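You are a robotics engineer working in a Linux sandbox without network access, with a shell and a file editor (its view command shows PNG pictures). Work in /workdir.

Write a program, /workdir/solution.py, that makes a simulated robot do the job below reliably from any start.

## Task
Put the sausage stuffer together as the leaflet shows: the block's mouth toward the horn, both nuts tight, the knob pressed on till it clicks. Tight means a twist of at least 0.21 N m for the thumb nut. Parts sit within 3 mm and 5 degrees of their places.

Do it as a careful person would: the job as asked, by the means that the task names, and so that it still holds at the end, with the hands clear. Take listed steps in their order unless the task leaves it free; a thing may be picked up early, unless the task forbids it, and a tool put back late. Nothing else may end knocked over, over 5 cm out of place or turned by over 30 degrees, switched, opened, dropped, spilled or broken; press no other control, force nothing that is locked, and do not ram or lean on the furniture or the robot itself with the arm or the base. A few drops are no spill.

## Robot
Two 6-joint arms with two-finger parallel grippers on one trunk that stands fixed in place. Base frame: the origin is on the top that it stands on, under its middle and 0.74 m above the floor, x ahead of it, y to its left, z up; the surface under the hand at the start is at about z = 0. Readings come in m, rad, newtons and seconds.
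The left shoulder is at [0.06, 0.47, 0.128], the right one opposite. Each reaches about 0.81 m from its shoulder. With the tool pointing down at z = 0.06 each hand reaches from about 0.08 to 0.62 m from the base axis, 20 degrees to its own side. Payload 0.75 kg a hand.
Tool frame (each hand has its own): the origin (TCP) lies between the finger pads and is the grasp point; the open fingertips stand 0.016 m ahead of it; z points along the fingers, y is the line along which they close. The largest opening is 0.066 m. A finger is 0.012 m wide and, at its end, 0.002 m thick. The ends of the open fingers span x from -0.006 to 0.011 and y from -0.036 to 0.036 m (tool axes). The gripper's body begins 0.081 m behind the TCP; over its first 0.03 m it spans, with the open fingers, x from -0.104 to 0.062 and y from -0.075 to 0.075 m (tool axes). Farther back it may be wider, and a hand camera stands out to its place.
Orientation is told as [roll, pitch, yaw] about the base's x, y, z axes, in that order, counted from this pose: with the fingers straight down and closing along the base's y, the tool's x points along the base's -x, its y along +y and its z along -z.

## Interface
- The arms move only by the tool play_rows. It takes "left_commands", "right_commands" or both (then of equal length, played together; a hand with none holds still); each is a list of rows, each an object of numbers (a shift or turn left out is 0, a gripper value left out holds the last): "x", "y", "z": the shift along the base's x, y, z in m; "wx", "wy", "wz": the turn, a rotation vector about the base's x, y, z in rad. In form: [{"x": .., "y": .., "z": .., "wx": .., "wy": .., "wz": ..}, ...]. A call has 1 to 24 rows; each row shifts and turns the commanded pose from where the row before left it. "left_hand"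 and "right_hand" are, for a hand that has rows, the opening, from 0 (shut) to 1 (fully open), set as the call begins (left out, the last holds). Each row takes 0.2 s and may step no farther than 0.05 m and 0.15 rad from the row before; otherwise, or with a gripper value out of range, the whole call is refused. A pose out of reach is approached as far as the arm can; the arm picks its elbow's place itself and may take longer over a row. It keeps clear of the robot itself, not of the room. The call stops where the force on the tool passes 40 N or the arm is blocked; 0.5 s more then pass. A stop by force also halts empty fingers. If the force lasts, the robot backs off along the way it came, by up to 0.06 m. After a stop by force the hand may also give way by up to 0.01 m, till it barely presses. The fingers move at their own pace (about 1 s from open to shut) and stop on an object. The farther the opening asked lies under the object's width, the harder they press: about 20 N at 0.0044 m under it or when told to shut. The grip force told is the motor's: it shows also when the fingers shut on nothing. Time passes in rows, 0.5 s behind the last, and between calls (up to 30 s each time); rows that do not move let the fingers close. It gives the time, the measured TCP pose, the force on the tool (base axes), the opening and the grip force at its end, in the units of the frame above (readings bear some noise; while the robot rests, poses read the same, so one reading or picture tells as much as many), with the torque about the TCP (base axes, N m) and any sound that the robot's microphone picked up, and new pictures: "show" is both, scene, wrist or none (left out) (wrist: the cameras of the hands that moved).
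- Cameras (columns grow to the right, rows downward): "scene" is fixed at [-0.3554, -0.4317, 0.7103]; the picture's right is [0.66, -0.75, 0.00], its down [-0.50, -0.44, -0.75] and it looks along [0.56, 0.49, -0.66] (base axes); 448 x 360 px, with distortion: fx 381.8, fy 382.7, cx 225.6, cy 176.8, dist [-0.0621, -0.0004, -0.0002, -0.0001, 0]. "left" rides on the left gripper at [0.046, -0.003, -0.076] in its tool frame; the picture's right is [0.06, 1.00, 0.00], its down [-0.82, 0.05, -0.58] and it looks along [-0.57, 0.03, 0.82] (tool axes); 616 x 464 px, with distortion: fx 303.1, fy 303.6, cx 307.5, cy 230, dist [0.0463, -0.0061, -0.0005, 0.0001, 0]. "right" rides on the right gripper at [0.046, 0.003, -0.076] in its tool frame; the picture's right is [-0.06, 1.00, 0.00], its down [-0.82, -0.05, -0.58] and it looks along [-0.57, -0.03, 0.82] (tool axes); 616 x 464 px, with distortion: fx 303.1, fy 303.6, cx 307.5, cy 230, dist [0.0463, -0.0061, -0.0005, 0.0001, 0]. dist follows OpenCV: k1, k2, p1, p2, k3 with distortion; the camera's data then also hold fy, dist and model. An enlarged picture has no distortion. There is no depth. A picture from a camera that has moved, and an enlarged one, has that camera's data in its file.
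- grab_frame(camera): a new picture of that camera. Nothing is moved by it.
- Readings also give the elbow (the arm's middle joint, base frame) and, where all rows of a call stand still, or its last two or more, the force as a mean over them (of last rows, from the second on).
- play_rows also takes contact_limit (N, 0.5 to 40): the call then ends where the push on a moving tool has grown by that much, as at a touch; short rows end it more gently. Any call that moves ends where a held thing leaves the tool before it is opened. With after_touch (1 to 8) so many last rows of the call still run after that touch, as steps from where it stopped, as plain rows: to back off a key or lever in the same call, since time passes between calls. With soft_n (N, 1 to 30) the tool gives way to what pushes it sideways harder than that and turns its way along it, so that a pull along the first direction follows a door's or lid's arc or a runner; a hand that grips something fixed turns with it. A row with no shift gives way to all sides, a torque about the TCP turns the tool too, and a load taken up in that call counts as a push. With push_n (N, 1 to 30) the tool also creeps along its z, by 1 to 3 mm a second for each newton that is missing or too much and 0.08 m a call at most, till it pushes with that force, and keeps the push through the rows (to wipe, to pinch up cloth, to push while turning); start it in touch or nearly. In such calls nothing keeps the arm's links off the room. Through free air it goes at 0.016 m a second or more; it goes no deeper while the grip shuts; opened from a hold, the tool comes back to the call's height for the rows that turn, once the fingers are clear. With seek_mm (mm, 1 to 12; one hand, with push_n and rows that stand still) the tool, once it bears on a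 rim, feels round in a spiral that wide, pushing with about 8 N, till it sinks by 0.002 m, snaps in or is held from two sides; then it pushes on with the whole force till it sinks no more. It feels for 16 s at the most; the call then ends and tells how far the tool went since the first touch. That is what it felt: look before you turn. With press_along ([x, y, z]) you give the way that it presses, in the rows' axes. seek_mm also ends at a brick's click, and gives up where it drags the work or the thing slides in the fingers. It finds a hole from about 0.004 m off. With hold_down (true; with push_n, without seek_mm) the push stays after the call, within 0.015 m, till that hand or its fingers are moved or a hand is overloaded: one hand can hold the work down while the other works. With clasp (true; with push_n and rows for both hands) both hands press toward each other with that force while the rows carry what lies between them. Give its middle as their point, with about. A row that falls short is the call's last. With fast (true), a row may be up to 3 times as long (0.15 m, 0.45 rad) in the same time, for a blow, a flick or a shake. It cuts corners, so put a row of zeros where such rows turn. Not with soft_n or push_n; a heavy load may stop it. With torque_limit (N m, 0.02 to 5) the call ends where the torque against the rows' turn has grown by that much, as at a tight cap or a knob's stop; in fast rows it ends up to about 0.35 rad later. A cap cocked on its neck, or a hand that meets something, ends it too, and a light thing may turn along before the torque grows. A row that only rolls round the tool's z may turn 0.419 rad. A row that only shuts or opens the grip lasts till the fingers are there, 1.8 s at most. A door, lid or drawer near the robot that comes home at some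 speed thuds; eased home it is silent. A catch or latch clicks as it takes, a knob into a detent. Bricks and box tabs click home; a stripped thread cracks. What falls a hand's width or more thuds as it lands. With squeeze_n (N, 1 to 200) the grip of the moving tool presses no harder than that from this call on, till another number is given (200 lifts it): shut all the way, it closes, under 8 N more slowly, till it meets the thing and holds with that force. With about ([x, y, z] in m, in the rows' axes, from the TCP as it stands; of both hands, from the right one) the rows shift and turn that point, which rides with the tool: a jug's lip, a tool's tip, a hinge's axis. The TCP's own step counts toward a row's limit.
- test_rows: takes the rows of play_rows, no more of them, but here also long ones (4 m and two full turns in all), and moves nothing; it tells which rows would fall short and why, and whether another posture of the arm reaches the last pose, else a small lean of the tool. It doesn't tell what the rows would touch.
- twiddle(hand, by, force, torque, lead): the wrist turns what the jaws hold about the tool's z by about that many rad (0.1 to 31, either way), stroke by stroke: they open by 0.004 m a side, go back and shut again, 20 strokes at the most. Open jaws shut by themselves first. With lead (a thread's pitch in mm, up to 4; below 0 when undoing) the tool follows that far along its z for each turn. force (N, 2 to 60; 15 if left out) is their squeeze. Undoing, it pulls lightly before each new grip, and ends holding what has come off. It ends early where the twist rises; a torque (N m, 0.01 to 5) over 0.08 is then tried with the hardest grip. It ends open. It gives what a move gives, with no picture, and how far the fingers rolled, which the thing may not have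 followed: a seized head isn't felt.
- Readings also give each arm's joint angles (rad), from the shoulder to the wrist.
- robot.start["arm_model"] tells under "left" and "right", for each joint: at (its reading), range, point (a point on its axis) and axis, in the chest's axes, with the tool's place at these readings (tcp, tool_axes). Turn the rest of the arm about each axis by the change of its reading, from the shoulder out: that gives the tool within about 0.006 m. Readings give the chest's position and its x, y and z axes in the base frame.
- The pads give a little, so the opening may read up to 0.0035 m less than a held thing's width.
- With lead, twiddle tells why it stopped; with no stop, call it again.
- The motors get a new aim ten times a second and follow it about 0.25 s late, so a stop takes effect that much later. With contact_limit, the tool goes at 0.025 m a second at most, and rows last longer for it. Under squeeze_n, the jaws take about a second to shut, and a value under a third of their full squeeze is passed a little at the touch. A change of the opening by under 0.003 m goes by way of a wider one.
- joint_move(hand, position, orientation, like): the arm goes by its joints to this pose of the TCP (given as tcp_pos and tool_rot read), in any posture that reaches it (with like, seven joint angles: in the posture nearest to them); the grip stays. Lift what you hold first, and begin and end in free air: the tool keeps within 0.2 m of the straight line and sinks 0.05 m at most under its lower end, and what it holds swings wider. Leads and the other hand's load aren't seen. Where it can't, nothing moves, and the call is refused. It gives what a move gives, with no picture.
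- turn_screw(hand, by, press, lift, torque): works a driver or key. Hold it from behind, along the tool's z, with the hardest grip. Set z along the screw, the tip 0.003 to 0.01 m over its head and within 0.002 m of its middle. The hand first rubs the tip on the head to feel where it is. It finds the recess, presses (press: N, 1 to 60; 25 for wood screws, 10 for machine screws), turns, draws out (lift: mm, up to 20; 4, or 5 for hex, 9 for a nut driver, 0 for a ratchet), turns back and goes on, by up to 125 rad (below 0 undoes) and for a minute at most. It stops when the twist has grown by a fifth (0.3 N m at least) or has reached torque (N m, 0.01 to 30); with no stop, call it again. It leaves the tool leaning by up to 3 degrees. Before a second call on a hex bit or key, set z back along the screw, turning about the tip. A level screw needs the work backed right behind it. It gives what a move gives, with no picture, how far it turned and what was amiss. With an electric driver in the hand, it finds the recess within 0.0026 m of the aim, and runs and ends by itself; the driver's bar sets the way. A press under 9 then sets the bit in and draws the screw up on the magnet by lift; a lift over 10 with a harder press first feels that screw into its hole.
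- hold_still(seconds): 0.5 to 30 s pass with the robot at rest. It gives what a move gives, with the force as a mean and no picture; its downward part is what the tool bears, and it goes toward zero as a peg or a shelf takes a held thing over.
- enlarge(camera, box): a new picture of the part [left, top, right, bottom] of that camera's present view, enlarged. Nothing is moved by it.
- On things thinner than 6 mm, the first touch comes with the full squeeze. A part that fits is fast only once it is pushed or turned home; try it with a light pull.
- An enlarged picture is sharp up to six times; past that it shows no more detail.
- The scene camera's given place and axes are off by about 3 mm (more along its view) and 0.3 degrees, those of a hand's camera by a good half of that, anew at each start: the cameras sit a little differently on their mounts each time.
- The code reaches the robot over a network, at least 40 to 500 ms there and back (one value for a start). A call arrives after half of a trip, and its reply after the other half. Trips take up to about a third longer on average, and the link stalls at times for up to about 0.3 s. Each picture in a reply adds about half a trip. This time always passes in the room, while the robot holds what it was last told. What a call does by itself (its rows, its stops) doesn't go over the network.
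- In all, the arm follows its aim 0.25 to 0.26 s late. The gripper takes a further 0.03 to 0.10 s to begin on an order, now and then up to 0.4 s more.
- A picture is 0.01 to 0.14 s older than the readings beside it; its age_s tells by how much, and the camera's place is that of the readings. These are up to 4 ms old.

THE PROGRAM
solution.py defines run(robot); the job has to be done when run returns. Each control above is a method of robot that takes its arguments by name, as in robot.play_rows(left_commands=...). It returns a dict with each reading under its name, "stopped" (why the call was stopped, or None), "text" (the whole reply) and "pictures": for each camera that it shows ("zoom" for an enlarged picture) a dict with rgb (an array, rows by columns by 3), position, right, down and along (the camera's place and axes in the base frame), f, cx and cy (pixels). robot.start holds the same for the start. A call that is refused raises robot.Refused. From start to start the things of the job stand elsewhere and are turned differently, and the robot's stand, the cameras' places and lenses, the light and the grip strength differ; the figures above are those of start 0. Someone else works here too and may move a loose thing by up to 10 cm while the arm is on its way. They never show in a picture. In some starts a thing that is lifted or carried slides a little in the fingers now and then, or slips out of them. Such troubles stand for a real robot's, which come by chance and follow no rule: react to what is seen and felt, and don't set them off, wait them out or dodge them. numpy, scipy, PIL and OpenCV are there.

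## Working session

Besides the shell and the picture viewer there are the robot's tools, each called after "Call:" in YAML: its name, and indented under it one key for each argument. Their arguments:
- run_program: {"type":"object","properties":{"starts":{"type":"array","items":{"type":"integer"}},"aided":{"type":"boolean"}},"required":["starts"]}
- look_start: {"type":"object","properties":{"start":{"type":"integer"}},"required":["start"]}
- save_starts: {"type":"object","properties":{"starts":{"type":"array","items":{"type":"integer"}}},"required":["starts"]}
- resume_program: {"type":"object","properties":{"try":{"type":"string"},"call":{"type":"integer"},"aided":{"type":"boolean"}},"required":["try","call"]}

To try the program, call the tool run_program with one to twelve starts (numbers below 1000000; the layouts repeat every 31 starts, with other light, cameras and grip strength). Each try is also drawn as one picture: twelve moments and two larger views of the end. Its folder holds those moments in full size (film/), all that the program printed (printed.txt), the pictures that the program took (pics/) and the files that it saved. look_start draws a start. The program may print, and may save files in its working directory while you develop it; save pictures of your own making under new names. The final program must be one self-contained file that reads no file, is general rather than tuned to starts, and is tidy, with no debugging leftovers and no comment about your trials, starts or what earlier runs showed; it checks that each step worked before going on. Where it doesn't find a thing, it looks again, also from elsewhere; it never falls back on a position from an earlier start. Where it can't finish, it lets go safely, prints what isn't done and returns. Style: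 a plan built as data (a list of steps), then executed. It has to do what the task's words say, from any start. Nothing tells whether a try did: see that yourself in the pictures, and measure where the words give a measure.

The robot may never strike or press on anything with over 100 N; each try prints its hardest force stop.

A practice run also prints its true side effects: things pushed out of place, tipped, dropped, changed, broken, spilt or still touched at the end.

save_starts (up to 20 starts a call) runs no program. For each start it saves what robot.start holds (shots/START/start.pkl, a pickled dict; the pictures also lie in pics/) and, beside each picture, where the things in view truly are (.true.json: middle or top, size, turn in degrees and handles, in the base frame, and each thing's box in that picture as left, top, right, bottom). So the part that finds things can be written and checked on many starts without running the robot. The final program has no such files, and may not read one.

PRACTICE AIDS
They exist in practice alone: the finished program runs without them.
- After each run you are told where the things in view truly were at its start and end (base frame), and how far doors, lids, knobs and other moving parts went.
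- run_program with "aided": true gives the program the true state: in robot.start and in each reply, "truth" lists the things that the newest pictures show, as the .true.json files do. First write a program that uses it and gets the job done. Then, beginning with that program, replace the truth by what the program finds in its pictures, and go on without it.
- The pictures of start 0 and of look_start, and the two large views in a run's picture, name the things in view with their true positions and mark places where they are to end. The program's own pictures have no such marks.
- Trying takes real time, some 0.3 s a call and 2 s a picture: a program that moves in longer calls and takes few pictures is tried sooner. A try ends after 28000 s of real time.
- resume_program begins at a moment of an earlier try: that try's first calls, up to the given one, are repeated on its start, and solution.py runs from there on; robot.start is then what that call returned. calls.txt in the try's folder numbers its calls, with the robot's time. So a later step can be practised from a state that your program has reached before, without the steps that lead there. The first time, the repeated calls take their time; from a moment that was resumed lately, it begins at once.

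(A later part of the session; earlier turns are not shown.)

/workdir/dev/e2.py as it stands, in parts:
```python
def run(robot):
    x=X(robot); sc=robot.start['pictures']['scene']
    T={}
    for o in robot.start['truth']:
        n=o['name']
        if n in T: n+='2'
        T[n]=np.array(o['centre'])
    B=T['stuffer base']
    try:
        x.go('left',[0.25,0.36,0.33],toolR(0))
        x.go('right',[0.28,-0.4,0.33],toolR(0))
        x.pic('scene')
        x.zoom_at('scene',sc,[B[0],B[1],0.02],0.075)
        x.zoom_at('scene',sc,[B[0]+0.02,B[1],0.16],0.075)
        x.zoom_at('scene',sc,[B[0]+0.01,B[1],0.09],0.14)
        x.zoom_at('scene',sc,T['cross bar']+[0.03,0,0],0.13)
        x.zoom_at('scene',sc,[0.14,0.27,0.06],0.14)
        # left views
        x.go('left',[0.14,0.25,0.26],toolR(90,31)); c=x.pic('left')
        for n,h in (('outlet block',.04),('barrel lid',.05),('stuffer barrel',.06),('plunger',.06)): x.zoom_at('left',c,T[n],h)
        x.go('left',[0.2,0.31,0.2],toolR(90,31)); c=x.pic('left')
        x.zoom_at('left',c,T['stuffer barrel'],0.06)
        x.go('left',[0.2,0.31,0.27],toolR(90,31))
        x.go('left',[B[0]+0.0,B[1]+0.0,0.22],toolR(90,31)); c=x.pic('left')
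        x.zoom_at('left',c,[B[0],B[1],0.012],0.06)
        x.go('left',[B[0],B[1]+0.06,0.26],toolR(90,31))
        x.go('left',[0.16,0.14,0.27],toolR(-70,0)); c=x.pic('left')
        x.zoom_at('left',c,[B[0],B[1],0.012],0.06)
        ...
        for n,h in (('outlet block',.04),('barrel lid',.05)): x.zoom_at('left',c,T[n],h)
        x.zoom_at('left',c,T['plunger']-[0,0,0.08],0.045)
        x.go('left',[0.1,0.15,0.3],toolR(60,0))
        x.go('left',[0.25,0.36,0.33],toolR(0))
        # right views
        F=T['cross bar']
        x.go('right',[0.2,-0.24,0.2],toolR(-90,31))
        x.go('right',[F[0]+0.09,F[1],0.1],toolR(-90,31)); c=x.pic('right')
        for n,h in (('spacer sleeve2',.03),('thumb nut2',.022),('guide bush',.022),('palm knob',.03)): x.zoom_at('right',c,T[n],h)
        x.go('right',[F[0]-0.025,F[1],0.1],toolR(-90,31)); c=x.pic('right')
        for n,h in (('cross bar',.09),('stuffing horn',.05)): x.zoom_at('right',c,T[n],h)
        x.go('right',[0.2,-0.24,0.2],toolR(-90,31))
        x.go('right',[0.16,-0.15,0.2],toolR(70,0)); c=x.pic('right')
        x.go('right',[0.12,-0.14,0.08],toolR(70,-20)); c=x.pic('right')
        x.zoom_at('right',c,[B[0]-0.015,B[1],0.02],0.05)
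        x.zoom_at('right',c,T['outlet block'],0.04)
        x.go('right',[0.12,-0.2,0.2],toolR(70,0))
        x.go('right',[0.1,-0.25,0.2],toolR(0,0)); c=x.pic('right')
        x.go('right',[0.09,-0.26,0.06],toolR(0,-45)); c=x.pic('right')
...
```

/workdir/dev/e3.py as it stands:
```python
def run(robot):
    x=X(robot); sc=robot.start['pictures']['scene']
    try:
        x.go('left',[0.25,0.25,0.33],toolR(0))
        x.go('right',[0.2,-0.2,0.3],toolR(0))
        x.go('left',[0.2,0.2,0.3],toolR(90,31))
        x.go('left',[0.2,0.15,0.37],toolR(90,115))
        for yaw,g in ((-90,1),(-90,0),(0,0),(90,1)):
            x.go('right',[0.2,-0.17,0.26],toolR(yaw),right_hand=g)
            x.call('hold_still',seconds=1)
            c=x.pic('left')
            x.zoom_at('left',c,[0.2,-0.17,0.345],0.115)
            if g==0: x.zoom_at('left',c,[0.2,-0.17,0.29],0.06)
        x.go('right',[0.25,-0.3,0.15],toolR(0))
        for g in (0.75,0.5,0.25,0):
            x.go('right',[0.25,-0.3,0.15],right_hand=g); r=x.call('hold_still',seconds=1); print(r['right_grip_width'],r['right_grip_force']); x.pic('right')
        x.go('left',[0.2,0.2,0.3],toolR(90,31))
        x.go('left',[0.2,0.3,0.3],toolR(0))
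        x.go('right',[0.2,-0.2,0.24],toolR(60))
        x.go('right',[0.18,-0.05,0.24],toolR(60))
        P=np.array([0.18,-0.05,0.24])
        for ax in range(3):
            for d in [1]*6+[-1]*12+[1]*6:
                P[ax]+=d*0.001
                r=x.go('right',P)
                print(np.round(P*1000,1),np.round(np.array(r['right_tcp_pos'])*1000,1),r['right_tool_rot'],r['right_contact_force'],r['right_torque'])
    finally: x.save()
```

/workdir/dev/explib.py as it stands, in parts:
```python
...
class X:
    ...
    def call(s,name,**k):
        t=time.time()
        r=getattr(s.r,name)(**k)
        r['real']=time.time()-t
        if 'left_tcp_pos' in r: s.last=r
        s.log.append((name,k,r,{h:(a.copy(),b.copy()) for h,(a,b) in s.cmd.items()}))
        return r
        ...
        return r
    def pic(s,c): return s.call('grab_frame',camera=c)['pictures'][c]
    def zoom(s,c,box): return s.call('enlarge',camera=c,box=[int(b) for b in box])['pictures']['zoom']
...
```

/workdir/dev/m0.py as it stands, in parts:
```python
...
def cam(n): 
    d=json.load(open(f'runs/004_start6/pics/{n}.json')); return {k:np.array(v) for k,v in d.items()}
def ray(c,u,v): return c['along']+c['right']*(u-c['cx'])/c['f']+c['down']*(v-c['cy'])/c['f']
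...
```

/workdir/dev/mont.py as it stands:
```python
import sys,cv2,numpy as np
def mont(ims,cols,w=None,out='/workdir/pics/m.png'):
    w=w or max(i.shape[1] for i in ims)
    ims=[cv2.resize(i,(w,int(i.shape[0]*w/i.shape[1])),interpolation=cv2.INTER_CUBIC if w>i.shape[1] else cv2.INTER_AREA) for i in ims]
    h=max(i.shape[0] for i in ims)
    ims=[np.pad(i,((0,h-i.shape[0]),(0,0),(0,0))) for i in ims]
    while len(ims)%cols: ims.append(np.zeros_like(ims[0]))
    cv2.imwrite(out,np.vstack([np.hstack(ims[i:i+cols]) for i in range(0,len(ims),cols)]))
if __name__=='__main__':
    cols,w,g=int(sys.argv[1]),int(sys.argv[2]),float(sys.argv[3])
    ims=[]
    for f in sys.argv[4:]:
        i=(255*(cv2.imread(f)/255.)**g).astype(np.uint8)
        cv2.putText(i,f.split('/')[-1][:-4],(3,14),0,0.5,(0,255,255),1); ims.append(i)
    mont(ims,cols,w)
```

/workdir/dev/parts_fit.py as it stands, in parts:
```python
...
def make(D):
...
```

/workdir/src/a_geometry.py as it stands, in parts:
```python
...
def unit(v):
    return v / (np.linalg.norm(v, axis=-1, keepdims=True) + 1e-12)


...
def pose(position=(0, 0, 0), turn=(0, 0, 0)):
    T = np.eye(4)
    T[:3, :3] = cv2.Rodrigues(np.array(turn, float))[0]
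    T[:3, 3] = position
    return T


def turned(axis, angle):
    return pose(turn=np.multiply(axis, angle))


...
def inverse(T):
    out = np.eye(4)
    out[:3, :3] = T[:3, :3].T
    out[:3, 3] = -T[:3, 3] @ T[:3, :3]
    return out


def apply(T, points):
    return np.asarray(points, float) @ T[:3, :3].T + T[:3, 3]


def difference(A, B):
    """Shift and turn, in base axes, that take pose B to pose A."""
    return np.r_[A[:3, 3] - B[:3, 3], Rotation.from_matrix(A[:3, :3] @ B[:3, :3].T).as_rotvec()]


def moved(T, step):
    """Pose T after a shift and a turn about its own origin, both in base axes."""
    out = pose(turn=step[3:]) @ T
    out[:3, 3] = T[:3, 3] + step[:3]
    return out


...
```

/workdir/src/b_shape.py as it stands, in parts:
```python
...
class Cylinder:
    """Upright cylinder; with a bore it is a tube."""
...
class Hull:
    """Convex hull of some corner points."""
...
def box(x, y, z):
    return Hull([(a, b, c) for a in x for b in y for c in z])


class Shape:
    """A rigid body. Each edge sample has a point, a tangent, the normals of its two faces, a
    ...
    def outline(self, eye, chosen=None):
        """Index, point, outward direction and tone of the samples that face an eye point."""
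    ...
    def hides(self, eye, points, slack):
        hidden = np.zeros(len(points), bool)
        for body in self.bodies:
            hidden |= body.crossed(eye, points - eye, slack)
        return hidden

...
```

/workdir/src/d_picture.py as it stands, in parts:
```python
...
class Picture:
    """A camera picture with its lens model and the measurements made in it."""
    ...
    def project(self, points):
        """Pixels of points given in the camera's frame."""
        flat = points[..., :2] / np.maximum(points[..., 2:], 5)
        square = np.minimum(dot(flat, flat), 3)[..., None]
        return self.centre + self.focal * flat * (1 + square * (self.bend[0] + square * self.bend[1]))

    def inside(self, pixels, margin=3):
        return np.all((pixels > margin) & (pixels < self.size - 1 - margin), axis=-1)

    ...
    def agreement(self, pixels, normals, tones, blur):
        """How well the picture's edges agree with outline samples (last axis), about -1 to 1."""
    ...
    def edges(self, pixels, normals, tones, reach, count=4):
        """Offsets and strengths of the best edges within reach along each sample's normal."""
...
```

```bash
cd /workdir; head -52 runs/005_start0/printed.txt; python3 dev/mont.py 4 480 0.6 runs/005_start0/pics/*zoom.png $(ls runs/005_start0/pics/*right.png | tail -3 | sed -n '1p;3p')
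```

```text
0.0497 0.1
0.0328 0.0
0.0166 0.0
0.0 16.2
[181. -50. 240.] [182.4 -50.8 237.7] [0.005, 0.004, 1.045] [-2.6, -12.8, -7.1] [0.35, 0.04, 0.01]
[182. -50. 240.] [182.6 -50.6 238.3] [0.005, 0.004, 1.045] [-3.9, -13.0, -7.5] [0.32, 0.03, -0.01]
[183. -50. 240.] [182.6 -50.6 238.3] [0.005, 0.004, 1.045] [-1.5, -7.0, -3.9] [0.24, 0.02, -0.03]
[184. -50. 240.] [182.7 -50.6 238.6] [0.005, 0.003, 1.047] [-4.7, -12.6, -6.7] [0.33, 0.03, 0.04]
[185. -50. 240.] [183.9 -50.7 238.8] [0.005, 0.003, 1.047] [-2.1, -7.2, -4.2] [0.32, 0.01, 0.0]
[186. -50. 240.] [184.  -50.7 238.8] [0.005, 0.003, 1.047] [-0.5, -0.8, 0.8] [-0.03, 0.11, 0.01]
[185. -50. 240.] [184.  -50.7 238.8] [0.005, 0.003, 1.047] [-0.1, -0.2, 1.3] [-0.06, 0.13, -0.02]
[184. -50. 240.] [184.  -50.7 238.7] [0.005, 0.003, 1.047] [0.3, -3.2, -1.7] [0.18, 0.05, 0.05]
[183. -50. 240.] [183.7 -50.6 238.7] [0.005, 0.004, 1.045] [0.7, 0.1, -0.4] [0.12, 0.06, 0.06]
[182. -50. 240.] [183.4 -50.5 238.7] [0.005, 0.004, 1.045] [0.7, 0.2, 0.9] [0.1, 0.01, 0.03]
[181. -50. 240.] [182.4 -50.2 238.6] [0.005, 0.003, 1.044] [0.3, -4.3, -2.2] [0.12, 0.04, 0.04]
[180. -50. 240.] [182.2 -50.1 238.6] [0.005, 0.005, 1.044] [0.3, 0.6, 1.1] [0.03, 0.1, -0.01]
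[179. -50. 240.] [181.3 -49.9 238.5] [0.005, 0.005, 1.044] [3.4, 7.4, 4.2] [-0.08, 0.1, 0.01]
[178. -50. 240.] [179.6 -49.5 238.4] [0.005, 0.005, 1.044] [1.4, 3.3, 3.3] [-0.02, 0.12, 0.0]
[177. -50. 240.] [178.8 -49.4 238.1] [0.004, 0.005, 1.044] [2.5, 7.8, 4.2] [-0.16, 0.15, 0.07]
[176. -50. 240.] [178.5 -49.4 238. ] [0.004, 0.005, 1.044] [0.9, 3.7, 2.1] [-0.1, 0.15, 0.04]
[175. -50. 240.] [176.6 -48.9 237.7] [0.004, 0.005, 1.046] [1.7, 5.3, 4.2] [-0.16, 0.13, 0.05]
[174. -50. 240.] [175.3 -48.5 237.3] [0.003, 0.009, 1.045] [2.7, 8.4, 6.0] [-0.27, 0.15, 0.01]
[175. -50. 240.] [175.4 -48.4 237.2] [0.003, 0.007, 1.045] [1.6, 5.2, 4.3] [-0.29, 0.16, 0.06]
[176. -50. 240.] [175.4 -48.5 237.2] [0.003, 0.007, 1.045] [-0.3, -3.6, -2.3] [0.08, 0.07, -0.02]
[177. -50. 240.] [175.6 -48.5 237.2] [0.004, 0.007, 1.048] [0.2, 1.1, 0.5] [-0.01, 0.06, -0.01]
[178. -50. 240.] [175.6 -48.5 237.2] [0.004, 0.007, 1.048] [0.0, 1.6, 0.2] [-0.02, 0.06, 0.0]
[179. -50. 240.] [176.8 -48.8 237.2] [0.004, 0.007, 1.048] [-1.8, -4.3, -2.8] [0.14, 0.07, -0.02]
[180. -50. 240.] [178.5 -49.4 236.9] [0.003, 0.007, 1.045] [-0.4, -0.8, 1.4] [-0.12, 0.09, 0.01]
[180. -49. 240.] [178.8 -49.5 236.9] [0.003, 0.007, 1.045] [-2.2, -6.1, -2.5] [-0.09, 0.09, -0.04]
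[180. -48. 240.] [178.9 -48.9 237.8] [0.003, 0.005, 1.045] [-3.6, -12.9, -6.2] [0.15, -0.04, -0.01]
[180. -47. 240.] [179.3 -47.4 237.9] [0.003, 0.003, 1.045] [-3.9, -13.1, -7.0] [0.32, -0.05, 0.0]
[180. -46. 240.] [179.4 -47.1 237.6] [0.003, 0.005, 1.045] [-3.9, -13.4, -7.0] [0.18, 0.05, 0.0]
[180. -45. 240.] [179.7 -46.2 238.5] [0.003, 0.003, 1.045] [-4.1, -12.6, -7.6] [0.32, -0.04, 0.01]
[180. -44. 240.] [180.  -45.4 238.2] [0.003, 0.003, 1.045] [-4.0, -14.3, -6.9] [0.29, -0.03, 0.01]
[180. -45. 240.] [180.  -45.6 238.3] [0.003, 0.003, 1.045] [-3.4, -10.6, -6.3] [0.32, -0.01, 0.03]
[180. -46. 240.] [180.  -45.6 238.3] [0.003, 0.003, 1.045] [-0.1, -2.4, -1.0] [0.17, 0.05, 0.05]
[180. -47. 240.] [180.  -45.6 238.3] [0.003, 0.003, 1.045] [0.8, 2.0, 1.1] [0.11, 0.08, 0.01]
[180. -48. 240.] [180.  -45.6 238.3] [0.003, 0.003, 1.045] [0.6, 1.8, 0.2] [0.06, 0.0, -0.03]
[180. -49. 240.] [179.3 -47.1 234.6] [0.002, 0.014, 1.045] [2.4, 11.3, 5.8] [-0.32, -0.01, 0.03]
[180. -50. 240.] [181.1 -48.4 232.9] [0.004, 0.019, 1.045] [3.8, 15.8, 5.6] [-0.32, -0.02, -0.02]
[180. -51. 240.] [181.1 -48.4 232.9] [0.004, 0.019, 1.045] [3.9, 14.3, 5.7] [-0.33, 0.04, -0.02]
[180. -52. 240.] [180.7 -49.3 231.5] [0.004, 0.021, 1.045] [3.6, 15.3, 4.8] [-0.25, -0.04, -0.03]
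[180. -53. 240.] [180.6 -49.8 232. ] [0.004, 0.019, 1.045] [4.5, 16.8, 5.3] [-0.26, -0.03, -0.04]
[180. -54. 240.] [180.8 -50.8 231.7] [0.004, 0.021, 1.045] [5.1, 16.4, 5.8] [-0.32, -0.01, -0.02]
[180. -55. 240.] [180.9 -51.1 231. ] [0.004, 0.021, 1.045] [4.1, 17.2, 6.0] [-0.31, -0.01, -0.01]
[180. -56. 240.] [180.7 -52.1 231.2] [0.004, 0.021, 1.045] [4.4, 16.2, 6.3] [-0.29, -0.02, 0.04]
[180. -55. 240.] [180.6 -52.3 230.7] [0.004, 0.021, 1.045] [4.8, 16.9, 6.5] [-0.34, 0.0, -0.01]
[180. -54. 240.] [180.6 -52.4 230.8] [0.004, 0.021, 1.045] [2.3, 5.8, -0.2] [-0.08, -0.11, 0.0]
[180. -53. 240.] [180.6 -52.4 230.9] [0.004, 0.021, 1.045] [-0.5, -1.0, -3.9] [0.09, -0.12, 0.01]
[180. -52. 240.] [180.6 -52.3 231.2] [0.004, 0.021, 1.045] [-0.9, -0.8, -3.8] [0.08, -0.14, 0.0]
[180. -51. 240.] [180.6 -51.8 232.5] [0.005, 0.016, 1.046] [-2.0, -5.9, -6.0] [0.13, -0.14, -0.01]
[180. -50. 240.] [181.  -51.1 233.5] [0.005, 0.014, 1.044] [-1.4, -6.7, -6.3] [0.27, -0.17, 0.03]
```

View /workdir/pics/m.png

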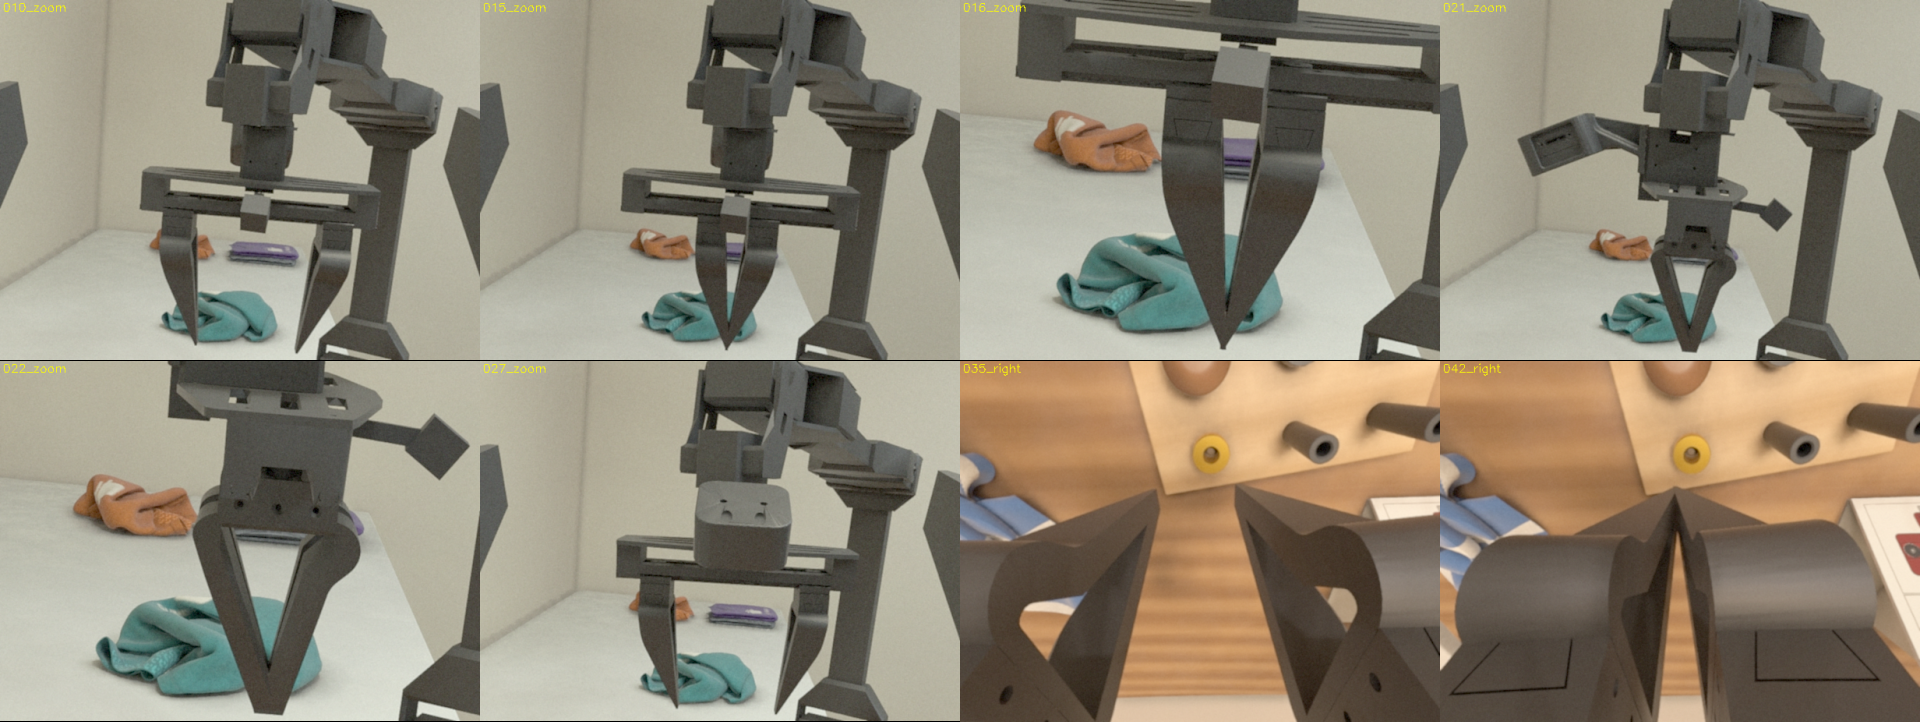

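```bash
cd /workdir; cat > src/e_chain.py <<'E'
from a_geometry import *
# ---------------------------------------------------------------------------------------------
# Arm kinematics
# ---------------------------------------------------------------------------------------------

DOWN = np.diag([-1., 1, -1, 1])
JOINTS = [0, 1, 3, 4, 5, 6]


def read_pose(reading, hand):
    turn = Rotation.from_euler('xyz', reading[hand + '_tool_rot']).as_rotvec()
    return pose(1000 * np.array(reading[hand + '_tcp_pos']), turn) @ DOWN


class Chain:
    """The six joints of one arm, as the robot describes them."""

    def __init__(self, start, hand):
        model = start['arm_model'][hand]
        chest = 1000 * np.array(start['chest position'])
        self.rest = np.array(model['at'])[JOINTS]
        self.limits = np.array(model['range'])[JOINTS]
        self.points = 1000 * np.array(model['point'])[JOINTS] + chest
        self.axes = unit(np.array(model['axis'])[JOINTS])
        self.tool = pose(1000 * np.array(model['tcp']) + chest,
                         Rotation.from_matrix(np.array(model['tool_axes']).T).as_rotvec())

    def links(self, q):
        """Tool pose, and each joint's point and axis, at the joint angles q."""
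        T, points, axes = np.eye(4), np.zeros((6, 3)), np.zeros((6, 3))
        for i, angle in enumerate(q - self.rest):
            points[i], axes[i] = apply(T, self.points[i]), T[:3, :3] @ self.axes[i]
            step = turned(self.axes[i], angle)
            step[:3, 3] = self.points[i] - step[:3, :3] @ self.points[i]
            T = T @ step
        return T @ self.tool, points, axes

    def forward(self, q):
        return self.links(q)[0]

    def jacobian(self, q, about=None):
        """Shift of a point (by default the TCP) and turn of the tool for each joint."""
        T, points, axes = self.links(q)
        return np.hstack([np.cross(axes, (T[:3, 3] if about is None else about) - points), axes]).T

    def solve(self, T, q, forward=None):
        """Joint angles near q that reach pose T, and by how many mm they miss it."""
        scale = np.array([1, 1, 1, 200, 200, 200])
        for _ in range(40):
            error = scale * difference(T, (forward or self.forward)(q))
            if np.linalg.norm(error) < .01:
                break
            J = scale[:, None] * self.jacobian(q)
            step = np.linalg.solve(J.T @ J + 9 * np.eye(6), J.T @ error)
            q = q + step * min(1, .4 / np.abs(step).max())
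        return q, np.linalg.norm(error)
E
cat > dev/servo.py <<'E'
import sys; sys.path.insert(0,'/workdir/src')
from e_chain import *
import pickle
np.set_printoptions(linewidth=200,suppress=True,precision=1)
log=pickle.load(open(sys.argv[1]+'/log.pkl','rb')); h=sys.argv[2]
ch=Chain(log[0][2],h); qp=None
for n,k,r,c in log[1:][:int(sys.argv[3])]:
    if n!='play_rows' or h+'_commands' not in k: continue
    qr=np.array(r[h+'_joint angles'])[JOINTS]
    q,_=ch.solve(read_pose(r,h),qr)
    T=np.eye(4); T[:3,3]=c[h][0]*1000; T[:3,:3]=c[h][1]
    qc,_=ch.solve(T,qr)
    J=ch.jacobian(q); J[:3]/=1000
    tau=J.T@np.r_[r[h+'_contact_force'],r[h+'_torque']]
    print('dcmd',(qc-qp)*1000 if qp is not None else 0,'lag',(qc-q)*1000,'tau*10',tau*10,'rd',np.abs(q-qr).max().round(4)); qp=qc
E
python3 dev/servo.py runs/005_start0 right 72
```

```text
dcmd 0 lag [  4.  -23.5  27.1   1.5 -10.7   2.3] tau*10 [ -2.1   1.6 -30.5  -0.9 -19.4  -0.1] rd 0.0017
dcmd [  41.8   67.8   62.2   -0.4 -131.2 1612.4] lag [ -9.4  -2.5  16.7  15.8 -24.7 -10.8] tau*10 [ -2.6 -12.1 -12.7  -1.2   1.3  -0.3] rd 0.0019
dcmd [-0. -0.  0.  0. -0. -0.] lag [-11.5  -2.5  13.4  15.3 -22.7 -13. ] tau*10 [  4.7  -7.2 -16.4   1.6  -4.    0.3] rd 0.0015
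dcmd [    0.      0.5    -0.6     0.4     1.1 -1570.7] lag [-5.6 -2.4  4.   9.3 -5.  -6.7] tau*10 [  2.8  -0.8 -27.6   0.7 -15.5  -0.1] rd 0.001
dcmd [    0.5    -0.      0.     -1.1     0.4 -1570.4] lag [  5.6  -1.1   2.1 -13.3 -10.6   2.5] tau*10 [-1.3  3.7 26.8 -2.1 13.  -0. ] rd 0.0022
dcmd [-404.8 -215.3  585.2    0.9 -370.1 1165.8] lag [-1.1 -3.4  3.7 -5.2  0.1  7.4] tau*10 [  2.1  -0.9 -28.2   1.5 -14.7  -0.2] rd 0.0022
dcmd [-0.  0. -0.  0. -0. -0.] lag [-0.2 -3.5  2.7 -4.4  0.5  3. ] tau*10 [  1.5  -2.1 -22.2   1.5  -9.7   0.1] rd 0.0011
dcmd [-0. -0.  0.  0.  0.  0.] lag [ 0.9 -2.9  1.1 -4.4  1.5  5.2] tau*10 [  2.5  -0.4 -20.1   2.1 -10.3   0.2] rd 0.0019
dcmd [-0.  0. -0. -0. -0. -0.] lag [ 1.6 -2.   0.  -4.4  1.7  5.8] tau*10 [ -0.4  -0.1 -17.8  -0.5  -9.1   0.1] rd 0.0008
dcmd [-0. -0.  0.  0.  0.  0.] lag [ 1.9 -1.4 -0.8 -4.4  2.   6.1] tau*10 [ -0.7  -0.2 -21.4  -0.1 -11.7   0.2] rd 0.001
dcmd [ 362.9  123.3 -420.8   -0.5  297.7 -684.1] lag [ 14.    2.7  -4.1 -12.1  -1.1   1.5] tau*10 [-1.1  6.8 31.5 -2.4 13.6 -0.2] rd 0.0017
dcmd [ 200.2  459.4 -571.7    0.2  112.3  200.2] lag [  9.1   5.6 -19.   -6.8  10.9   8.1] tau*10 [-1.8 14.2 36.6  0.2 20.5 -0.3] rd 0.001
dcmd [-2.2  1.1 -1.6 -0.   0.5 -2.2] lag [ 6.2  0.5 -8.5 -5.8  5.3  3.3] tau*10 [-4.7 13.5 39.  -0.9 22.7 -0.1] rd 0.0022
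dcmd [-2.2  1.1 -1.6 -0.   0.5 -2.2] lag [ 4.4  0.4 -6.3 -5.9  3.2  1.4] tau*10 [ 0.3 14.8 41.3  1.2 24.1  0.1] rd 0.0014
dcmd [-2.2  1.1 -1.6 -0.   0.5 -2.2] lag [ 2.2  1.5 -7.9 -5.9  3.7 -0.8] tau*10 [-2.6  6.9 20.9 -0.3 12.   0.3] rd 0.0014
dcmd [-2.2  1.1 -1.6  0.   0.5 -2.2] lag [ 0.1  3.1 -9.2 -5.6  4.4 -0.8] tau*10 [ 4.6 11.4 38.5  3.1 23.7 -0.4] rd 0.0014
dcmd [-2.2  1.1 -1.7 -0.   0.5 -2.2] lag [ 0.6  3.1 -8.6 -5.6  3.8 -0.3] tau*10 [-0.1  7.  21.5  0.9 11.9 -0. ] rd 0.0015
dcmd [-2.2  1.2 -1.7 -0.   0.5 -2.2] lag [ -1.4   4.2 -10.2  -5.6   4.2  -2.3] tau*10 [ 1.2 -3.9 -0.3  1.5  2.4 -0.1] rd 0.0014
dcmd [ 2.2 -1.2  1.7  0.  -0.5  2.2] lag [ 0.8  3.  -8.5 -5.6  3.7 -0.1] tau*10 [-0.  -5.  -2.6  1.1  1.4  0.2] rd 0.0014
dcmd [ 2.2 -1.1  1.7  0.  -0.5  2.2] lag [ 3.   1.9 -7.2 -5.6  3.5  2.1] tau*10 [-4.7  2.6  8.3 -1.3  4.4 -0.5] rd 0.0018
dcmd [ 2.2 -1.1  1.7  0.  -0.5  2.2] lag [ 4.6  0.  -4.4 -5.8  1.7  1.6] tau*10 [-2.2  1.1 -0.3 -0.3 -1.6 -0.6] rd 0.0009
dcmd [ 2.2 -1.1  1.7  0.  -0.5  2.2] lag [ 6.  -1.2 -2.7 -5.8  1.1  3.1] tau*10 [-2.4 -4.4 -4.2 -0.8 -1.7 -0.3] rd 0.0009
dcmd [ 2.2 -1.1  1.6 -0.  -0.5  2.2] lag [ 5.7 -1.4 -2.6 -5.6  2.3  1.8] tau*10 [-6.1  4.1 12.  -2.2  7.  -0.4] rd 0.0021
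dcmd [ 2.2 -1.1  1.6  0.  -0.5  2.2] lag [ 7.6 -4.2  1.5 -6.1 -0.9  3.6] tau*10 [-0.6 -4.1 -4.3  0.8 -1.3  0.1] rd 0.0012
dcmd [ 2.2 -1.   1.5 -0.  -0.5  2.2] lag [ 7.8 -5.   2.2 -6.1 -0.9  3.8] tau*10 [ -5.2  -8.4 -24.4  -1.6 -15.   -0.1] rd 0.0012
dcmd [ 2.2 -1.1  1.6  0.  -0.5  2.2] lag [ 6.  -5.7  2.9 -6.1 -0.9  2. ] tau*10 [ -1.9 -10.  -15.    0.3  -6.6  -0. ] rd 0.0014
dcmd [ 2.2 -1.   1.5 -0.  -0.5  2.2] lag [ 5.9 -6.2  2.8 -5.2 -0.4  2.1] tau*10 [ -0.5  -7.4 -23.8   0.6 -14.4  -0.7] rd 0.0019
dcmd [ 2.2 -1.1  1.5  0.  -0.5  2.2] lag [ 7.5 -6.9  3.4 -5.2 -0.4  3.6] tau*10 [  1.   -3.6 -11.    1.5  -6.2  -0.4] rd 0.0028
dcmd [ 2.2 -1.   1.5  0.  -0.5  2.2] lag [ 5.2 -7.7  3.5 -5.2  0.3  3.3] tau*10 [ -0.5 -10.4 -19.6   0.5  -9.2  -0.5] rd 0.0042
dcmd [ 2.2 -1.   1.5  0.  -0.5  2.2] lag [  4.3 -11.9   8.4  -5.2  -4.4   1.5] tau*10 [ -1.6 -13.6 -29.1   0.1 -14.5  -0.1] rd 0.002
dcmd [-2.2  1.  -1.5 -0.   0.5 -2.2] lag [ 2.1 -9.8  4.9 -4.7 -1.2 -0.8] tau*10 [ -0.1  -9.6 -18.4   0.6  -7.6  -0.6] rd 0.0011
dcmd [-2.2  1.  -1.5 -0.   0.5 -2.2] lag [-0.1 -8.4  2.9 -4.7 -0.5 -2.9] tau*10 [-3.1  5.6 12.  -0.5  6.5  0.2] rd 0.0014
dcmd [-2.2  1.  -1.5 -0.   0.5 -2.2] lag [-1.4 -7.4  1.4 -5.7  0.2 -1.4] tau*10 [ 0.3 -0.7 -3.   0.7 -2.   0.1] rd 0.0014
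dcmd [-2.2  1.1 -1.6  0.   0.5 -2.2] lag [-3.6 -6.3 -0.2 -5.7  0.7 -3.6] tau*10 [ 1.9  1.2 -2.7  1.4 -2.7 -0. ] rd 0.0014
dcmd [-2.2  1.1 -1.6 -0.   0.5 -2.2] lag [-3.  -5.3 -1.6 -5.7  1.1 -3. ] tau*10 [ 2.4  6.  14.7  2.1  8.   0.2] rd 0.0016
dcmd [-2.2  1.1 -1.6 -0.   0.5 -2.2] lag [-1.6 -3.8 -4.8 -4.7  2.6 -4.4] tau*10 [ 0.8 -5.7 -1.3  0.9  3.2 -0.1] rd 0.0028
dcmd [ 0.6  3.8 -5.6  0.   1.8  0.6] lag [ -0.2   0.  -10.5  -4.7   4.4  -3. ] tau*10 [ 1.6  5.  19.1  1.4 14.   0.4] rd 0.0029
dcmd [ 0.6  3.8 -5.6  0.   1.8  0.6] lag [  0.    2.5 -11.1  -4.2   4.5  -2.7] tau*10 [-0.3 10.9 38.5 -0.2 25.1  0.1] rd 0.0007
dcmd [ 0.6  3.8 -5.7  0.   1.8  0.6] lag [ 0.4  1.7 -9.6 -3.7  5.7 -2.3] tau*10 [ 0.8 12.5 39.6  0.7 24.1 -0. ] rd 0.0012
dcmd [ 0.6  3.8 -5.7  0.   1.8  0.6] lag [  1.3   2.9 -12.4  -4.2   5.4  -1.5] tau*10 [ 0.5 13.9 41.7  1.1 26.2 -0. ] rd 0.0018
dcmd [ 0.6  3.9 -5.7  0.   1.9  0.6] lag [  1.7   4.  -11.1  -3.7   4.8  -1. ] tau*10 [ 2.4 15.7 40.5  1.4 23.2 -0.1] rd 0.0012
dcmd [ 0.6  3.9 -5.8  0.   1.9  0.6] lag [  2.5   4.7 -13.   -3.7   6.2  -0.2] tau*10 [-0.1 11.2 41.3  0.3 26.8 -0.1] rd 0.0012
dcmd [-0.6 -3.9  5.8  0.  -1.9 -0.6] lag [ 2.   1.5 -8.  -3.7  4.3 -0.7] tau*10 [ 2.  12.4 33.4  1.5 19.1 -0.3] rd 0.0017
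dcmd [-0.6 -3.8  5.7 -0.  -1.9 -0.6] lag [ 1.4 -2.3 -2.3 -3.7  2.4 -1.3] tau*10 [-2.   0.3  5.2 -0.1  3.2 -0.5] rd 0.0017
dcmd [-0.6 -3.8  5.7 -0.  -1.9 -0.6] lag [ 0.8 -6.2  3.4 -3.7  0.6 -1.9] tau*10 [-0.9 -3.3 -7.5  0.6 -5.1 -0.1] rd 0.0017
```

```bash
cd /workdir; cat > dev/ba.py <<'E'
import sys; sys.path[:0]=['/workdir/src','/workdir/dev']
from d_picture import *
from e_chain import *
import parts_fit, pickle, mont, time
np.set_printoptions(linewidth=200,suppress=True,precision=2)
NAMES={'stuffer base':'base','outlet block':'block','stuffing horn':'horn','stuffer barrel':'barrel','plunger':'plunger','barrel lid':'lid','spacer sleeve':'sleeve','cross bar':'bar','guide bush':'bush','thumb nut':'nut','palm knob':'knob'}
def truth_things(tr):
    out=[]
    for o in tr:
        k=NAMES.get(o['name'])
        if not k: continue
        c=np.array(o['centre'])*1000; c[2]=o['foot_top_z'][0]*1000
        T=pose(c,Z*o['yaw']*DEG)
        if k=='base': T=T@pose((0,20.5,0))
        if k=='horn': T=T@pose((0,42.5,13))
        out.append([k,T])
    return out
def fingers(w):
    s=Shape()
    for g in(1,-1):
        s.bodies.append(Hull([(x,g*(y+w/2),z) for xs,ys,z in(((-4,8),(0,2),16),((-17,24),(4,22),-38),((-18,24),(5,24),-70)) for x in xs for y in ys]))
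        s.bodies.append(box((15,32),(g*(w/2+4),g*(w/2+24)),(-60,-35)))
    return s
def sights(pic,C,things,S,occ,spacing=4):
    out=[]
    for i,(k,T) in enumerate(things):
        idx,P,N,tone=S[k].outline(apply(inverse(T),C[:3,3]))
        M=inverse(C)@T; Pc=apply(M,P); uv=pic.project(Pc)
        ok=pic.inside(uv,5)&(Pc[:,2]>20)
        idx,P,N,tone,Pc,uv=[a[ok] for a in(idx,P,N,tone,Pc,uv)]
        if not len(idx): continue
        W=apply(T,P); hid=np.zeros(len(P),bool)
        for j,(k2,T2) in enumerate(things):
            I=inverse(T2); hid|=S[k2].hides(apply(I,C[:3,3]),apply(I,W),.25 if i==j else -.5)
        for s,T2,sl in occ:
            I=inverse(T2); hid|=s.hides(apply(I,C[:3,3]),apply(I,W),sl)
        t=(pic.project(Pc+.1*S[k].samples[idx,3:6]@M[:3,:3].T)-uv)*10
        o=pic.project(Pc+.1*N@M[:3,:3].T)-uv
        n=unit(t[:,::-1]*[1,-1]); n*=np.sign(dot(n,o))[:,None]
        w=np.minimum(1,np.linalg.norm(t,axis=1)*S[k].samples[idx,13]/spacing)
        ok=~hid
        if ok.any(): out.append(dict(i=i,idx=idx[ok],W=W[ok],uv=uv[ok],n=n[ok],w=w[ok],tone=tone[ok]))
    return out
cat=lambda L,k:np.concatenate([s[k] for s in L])
def coarse(v,things,S,rng=np.random.default_rng(0)):
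    pic=v['pics'][0]; C=v['C']
    mean=np.zeros((1,6)); sig=np.array([8,8,5,.05,.05,.07])
    for blur,sc,n,keep in((12,1,6000,30),(7,.35,4000,20),(4,.15,3000,10),(2,.06,2000,5),(1.5,.025,1500,1)):
        L=sights(pic,moved(C,mean[0]),things,S,v['occ'](moved(C,mean[0])))
        w=cat(L,'w'); sel=rng.choice(len(w),min(400,len(w)),p=w/w.sum(),replace=False)
        W,nn,tone=cat(L,'W')[sel],cat(L,'n')[sel],cat(L,'tone')[sel]
        x=mean[rng.integers(len(mean),size=n)]+rng.normal(size=(n,6))*sig*sc; x[:len(mean)]=mean
        R=Rotation.from_rotvec(x[:,3:]).as_matrix()@C[:3,:3]
        uv=pic.project((W[None]-(C[:3,3]+x[:,:3])[:,None])@R)
        s=pic.agreement(uv,nn,tone,blur).mean(1)-.002*((x/sig)**2).sum(1)
        mean=x[np.argsort(-s)[:keep]]
    v['C']=moved(C,mean[0]); return s.max()
def load(run):
    log=pickle.load(open(f'/workdir/runs/{run}/log.pkl','rb')); things=truth_things(log[0][2]['truth']); views=[]; cur={}; last=log[0][2]
    for n,k,r,c in log[1:]:
        if 'left_tcp_pos' in r: last=r
        if n=='grab_frame':
            h=k['camera']; p=Picture(h,r['pictures'][h]); v=cur[h]=dict(cam=h,pics=[p],C=p.told.copy(),last=last,start=log[0][2]); views.append(v)
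            if h=='scene':
                m=Shape(); m.bodies.append(Cylinder((0,0),30,0,900)); v['occ']=lambda C,m=m:[(m,np.eye(4),-3)]
            else:
                M=inverse(p.told)@read_pose(last,h); f=fingers(last[h+'_grip_width']*1000)
                v['occ']=lambda C,M=M,f=f:[(f,C@M,-3)]
        if n=='enlarge': cur[k['camera']]['pics'].append(Picture(k['camera'],r['pictures']['zoom']))
    return things,views
def overlay(pic,C,things,S,occ,z=1):
    im=cv2.resize((255*(pic.rgb[:,:,::-1]/255)**.7).astype(np.uint8),None,fx=z,fy=z,interpolation=cv2.INTER_CUBIC)
    for s in sights(pic,C,things,S,occ):
        for u in s['uv']: cv2.circle(im,tuple(np.round(((u+.5)*z-.5)*16).astype(int)),14,(0,255,0),-1,cv2.LINE_AA,4)
    return im
def adjust(runs,D,free,reach_mm,D0,verbose=False):
    S=parts_fit.make(D); dS={}
    for k in free:
        s2=parts_fit.make({**D,k:D[k]+1e-4}); dS[k]={n:s for n,s in s2.items() if s.samples.shape==S[n].samples.shape and np.abs(s.samples-S[n].samples).max()>0}
    n=len(free)+sum(3*len(t)+6*len(v) for t,v in runs); H=np.zeros((n,n)); g=np.zeros(n); o=len(free); st=[]
    for j,k in enumerate(free): H[j,j]+=1/4; g[j]+=(D0[k]-D[k])/4
    for things,views in runs:
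        ot=o; o+=3*len(things)
        for j in range(ot,o): H[j,j]+=1 if (j-ot)%3<2 else 1e3
        for v in views:
            C=v['C']; H[range(o,o+6),range(o,o+6)]+=[.05]*3+[1e3]*3
            for pic in v['pics'][:None if reach_mm<3.5 else 1]:
                for s in sights(pic,C,things,S,v['occ'](C)):
                    k,T=things[s['i']]; Pc=apply(inverse(C),s['W']); ppm=pic.focal[0]/Pc[:,2]
                    reach=np.clip(reach_mm*ppm,2.5,30)
                    off,stren=pic.edges(s['uv'],s['n'],s['tone'],reach)
                    sc=stren*np.exp(-.5*(off/(.6*reach[:,None]))**2); b=sc.argmax(1); r=off[np.arange(len(b)),b]; q=stren[np.arange(len(b)),b]
                    sig=np.hypot(.6,.2*ppm); w=s['w']*q/(1+(r/(.3*reach))**2)**2/sig**2
                    G=np.stack([dot(pic.project(Pc+.01*e)-s['uv'],s['n'])*100 for e in np.eye(3)],1)@C[:3,:3].T
                    cols=list(range(o,o+6))+list(range(ot+3*s['i'],ot+3*s['i']+3))
                    J=[-G,-np.cross(s['W']-C[:3,3],G),G[:,:2],np.cross(s['W']-T[:3,3],G)[:,2:]*(S[k].symmetry>0)]
                    eye=apply(inverse(T),C[:3,3])
                    for j,f in enumerate(free):
                        if k in dS[f]:
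                            J.append(dot(apply(T,dS[f][k].outline(eye,s['idx'])[1])-s['W'],G)[:,None]*1e4); cols.append(j)
                    J=np.hstack(J); H[np.ix_(cols,cols)]+=J.T@(J*w[:,None]); g[cols]+=J.T@(w*r)
                    st.append((k,(s['w']*q*(np.abs(r)<1.5*sig)).sum(),s['w'].sum()))
            o+=6
    x=np.linalg.solve(H,g); o=len(free); sd=np.sqrt(np.diag(np.linalg.inv(H)))
    for j,k in enumerate(free): D[k]+=x[j]
    for things,views in runs:
        for t in things: t[1]=moved(t[1],np.r_[x[o:o+2],0,0,0,x[o+2]]); o+=3
        for v in views: v['C']=moved(v['C'],x[o:o+6]); o+=6
    if verbose:
        print({k:round(sum(a for n,a,b in st if n==k)/(1e-9+sum(b for n,a,b in st if n==k)),2).item() for k in S})
        print(' '.join(f'{k}={D[k]:.2f}({sd[j]:.2f})' for j,k in enumerate(free)))
if __name__=='__main__':
    D=dict(parts_fit.D); D0=dict(D); S=parts_fit.make(D)
    runs=[load(r) for r in('004_start6','004_start10')]
    for things,views in runs:
        del views[-1]
        print([round(float(coarse(v,things,S)),2) for v in views if v['cam']!='scene'])
    for r in(8,8,6,6,4,4,3,3): adjust(runs,D,[],r,D0)
    free=[k for k in D if k not in('px','xL')]
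    for r in(3,3,3,3,2,2,2,2,1.5,1.5,1,1,1): adjust(runs,D,free,r,D0)
    adjust(runs,D,free,1,D0,True)
    pickle.dump((D,[(t,[v['C'] for v in vs]) for t,vs in runs]),open('/workdir/dev/ba.pkl','wb'))
    S=parts_fit.make(D)
    for things,views in runs:
        for v in views: d=difference(v['C'],v['pics'][0].told); print(v['cam'],d[:3],d[3:]/DEG)
    things,views=runs[0]
    mont.mont([overlay(p,v['C'],things,S,v['occ'](v['C'])) for v in views for p in v['pics'][:1]],4,480)
E
time python3 dev/ba.py
```

```text
[0.8, 0.88, 0.62, 0.74, 0.77, 0.79, 0.7, 0.72, 0.68, 0.65, 0.81]
[0.83, 0.89, 0.68, 0.72, 0.8, 0.8, 0.84, 0.85, 0.69, 0.68, 0.84]
{'base': 0.65, 'block': 0.79, 'barrel': 0.7, 'plunger': 0.74, 'lid': 0.6, 'sleeve': 0.85, 'bar': 0.78, 'bush': 0.76, 'nut': 0.74, 'knob': 0.61, 'horn': 0.73}
py=54.18(0.03) ty=91.52(0.04) tx=25.54(0.03) pt=15.59(0.08) pr=2.92(0.11) cr=11.82(0.12) tr=9.89(0.11) ir=-0.45(0.10) post=63.79(0.03) r1=8.95(0.01) r2=4.01(0.01) sh=108.21(0.08) top=198.03(0.49) bev=2.58(0.52) po=28.34(0.02) ph=22.02(0.06) c1a=-36.87(0.05) c1b=-28.86(0.05) c1x=17.95(0.04) c2a=-85.74(0.06) c2b=-77.71(0.05) c2x=16.42(0.03) ch=42.41(0.07) bl=22.79(0.02) blh=32.34(0.12) blr=0.92(0.13) sp=13.00(2.00) sph=39.00(2.00) spt=10.50(2.00) blt=41.09(0.07) mz=17.40(0.07) mr=9.36(0.03) bR=37.98(0.02) bH=98.39(0.07) bi=35.93(0.02) bh=14.88(0.03) bf=3.00(0.20) plR=34.11(0.02) plH=19.26(0.05) pla=7.06(0.04) plb=11.88(0.04) rod=5.95(0.01) rodH=175.16(1.27) rbev=3.10(1.29) lR=38.16(0.03) lz0=4.99(0.12) lz1=8.90(0.07) lr0=34.93(0.12) hub=15.52(0.02) lH=24.59(0.06) lh=6.89(0.03) sR=8.82(0.02) sH=59.64(0.12) shole=4.53(0.03) xW=16.80(0.02) xH=10.99(0.09) xh=4.86(0.02) xc=10.64(0.03) uR=14.89(0.02) uz=10.00(0.20) uH=21.05(0.15) ur=9.86(0.20) uh=6.59(0.03) nR=15.64(0.02) nz=4.32(0.12)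 nH=16.98(0.09) nr=9.00(2.00) nh=4.50(0.03) kR=21.87(0.04) kz0=30.67(0.29) kz1=30.54(0.36) kr=15.87(0.07) kH=41.00(2.00) kt=12.00(2.00) kn=17.00(2.00) kro=4.97(1.25) hF=13.41(0.04) hf=4.11(0.04) hR=9.50(0.02) h1=20.00(2.00) hr=8.00(0.02) h2=45.00(2.00) hL=84.83(0.08) dt=8.85(0.02)
scene [-0.43  0.03  2.82] [-0.06  0.01 -0.14]
left [-0.17 -3.73 -3.17] [-0.78 -1.57  1.09]
left [-1.52 -3.24 -5.59] [ 1.03 -1.54  1.05]
left [-2.71 -4.09 -0.81] [-1.05 -1.47  0.5 ]
left [-2.19 -7.29 -3.95] [-1.44 -1.88  0.77]
left [ 1.52 -4.92 -1.11] [-1.74 -1.29  0.84]
left [-1.09 -5.46 -0.26] [-1.87 -1.25 -0.08]
right [ 9.9  -8.06  8.7 ] [ 4.61  5.04 -7.66]
right [ 9.37 -7.42  4.26] [ 1.71  8.01 -6.9 ]
right [-3.34 -5.89  3.91] [ 2.52  6.25 -5.39]
right [-2.27 -6.91  1.99] [ 1.82  6.09 -8.04]
right [-2.46 -3.96  8.41] [ 1.57  6.81 -5.01]
scene [ 2.61  0.01 -4.68] [-0.2   0.04 -0.03]
left [ 6.33 -0.39 -2.76] [0.26 1.5  3.46]
left [ 4.4  -1.49 -2.52] [0.51 1.73 3.33]
left [ 5.98 -0.04 -0.93] [0.36 1.42 3.4 ]
left [-2.16 -1.   -1.41] [ 0.25 -0.38  3.86]
left [ 7.44 -2.82 -0.91] [-0.05 -0.44  3.9 ]
left [ 5.71 -1.96 -0.16] [-0.11 -0.51  3.6 ]
right [-0.02 -1.96  5.42] [ 3.41 -0.69 -0.92]
right [-3.06 -1.4   5.18] [ 2.52  1.9  -0.24]
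right [-2.81  0.33 -0.8 ] [3.32 3.61 1.97]
right [-3.01  0.36 -0.35] [ 2.    1.89 -0.02]
right [-6.85 -1.92  4.74] [2.55 4.2  2.26]
real	1m46.314s
user	1m56.982s
sys	0m4.596s
```

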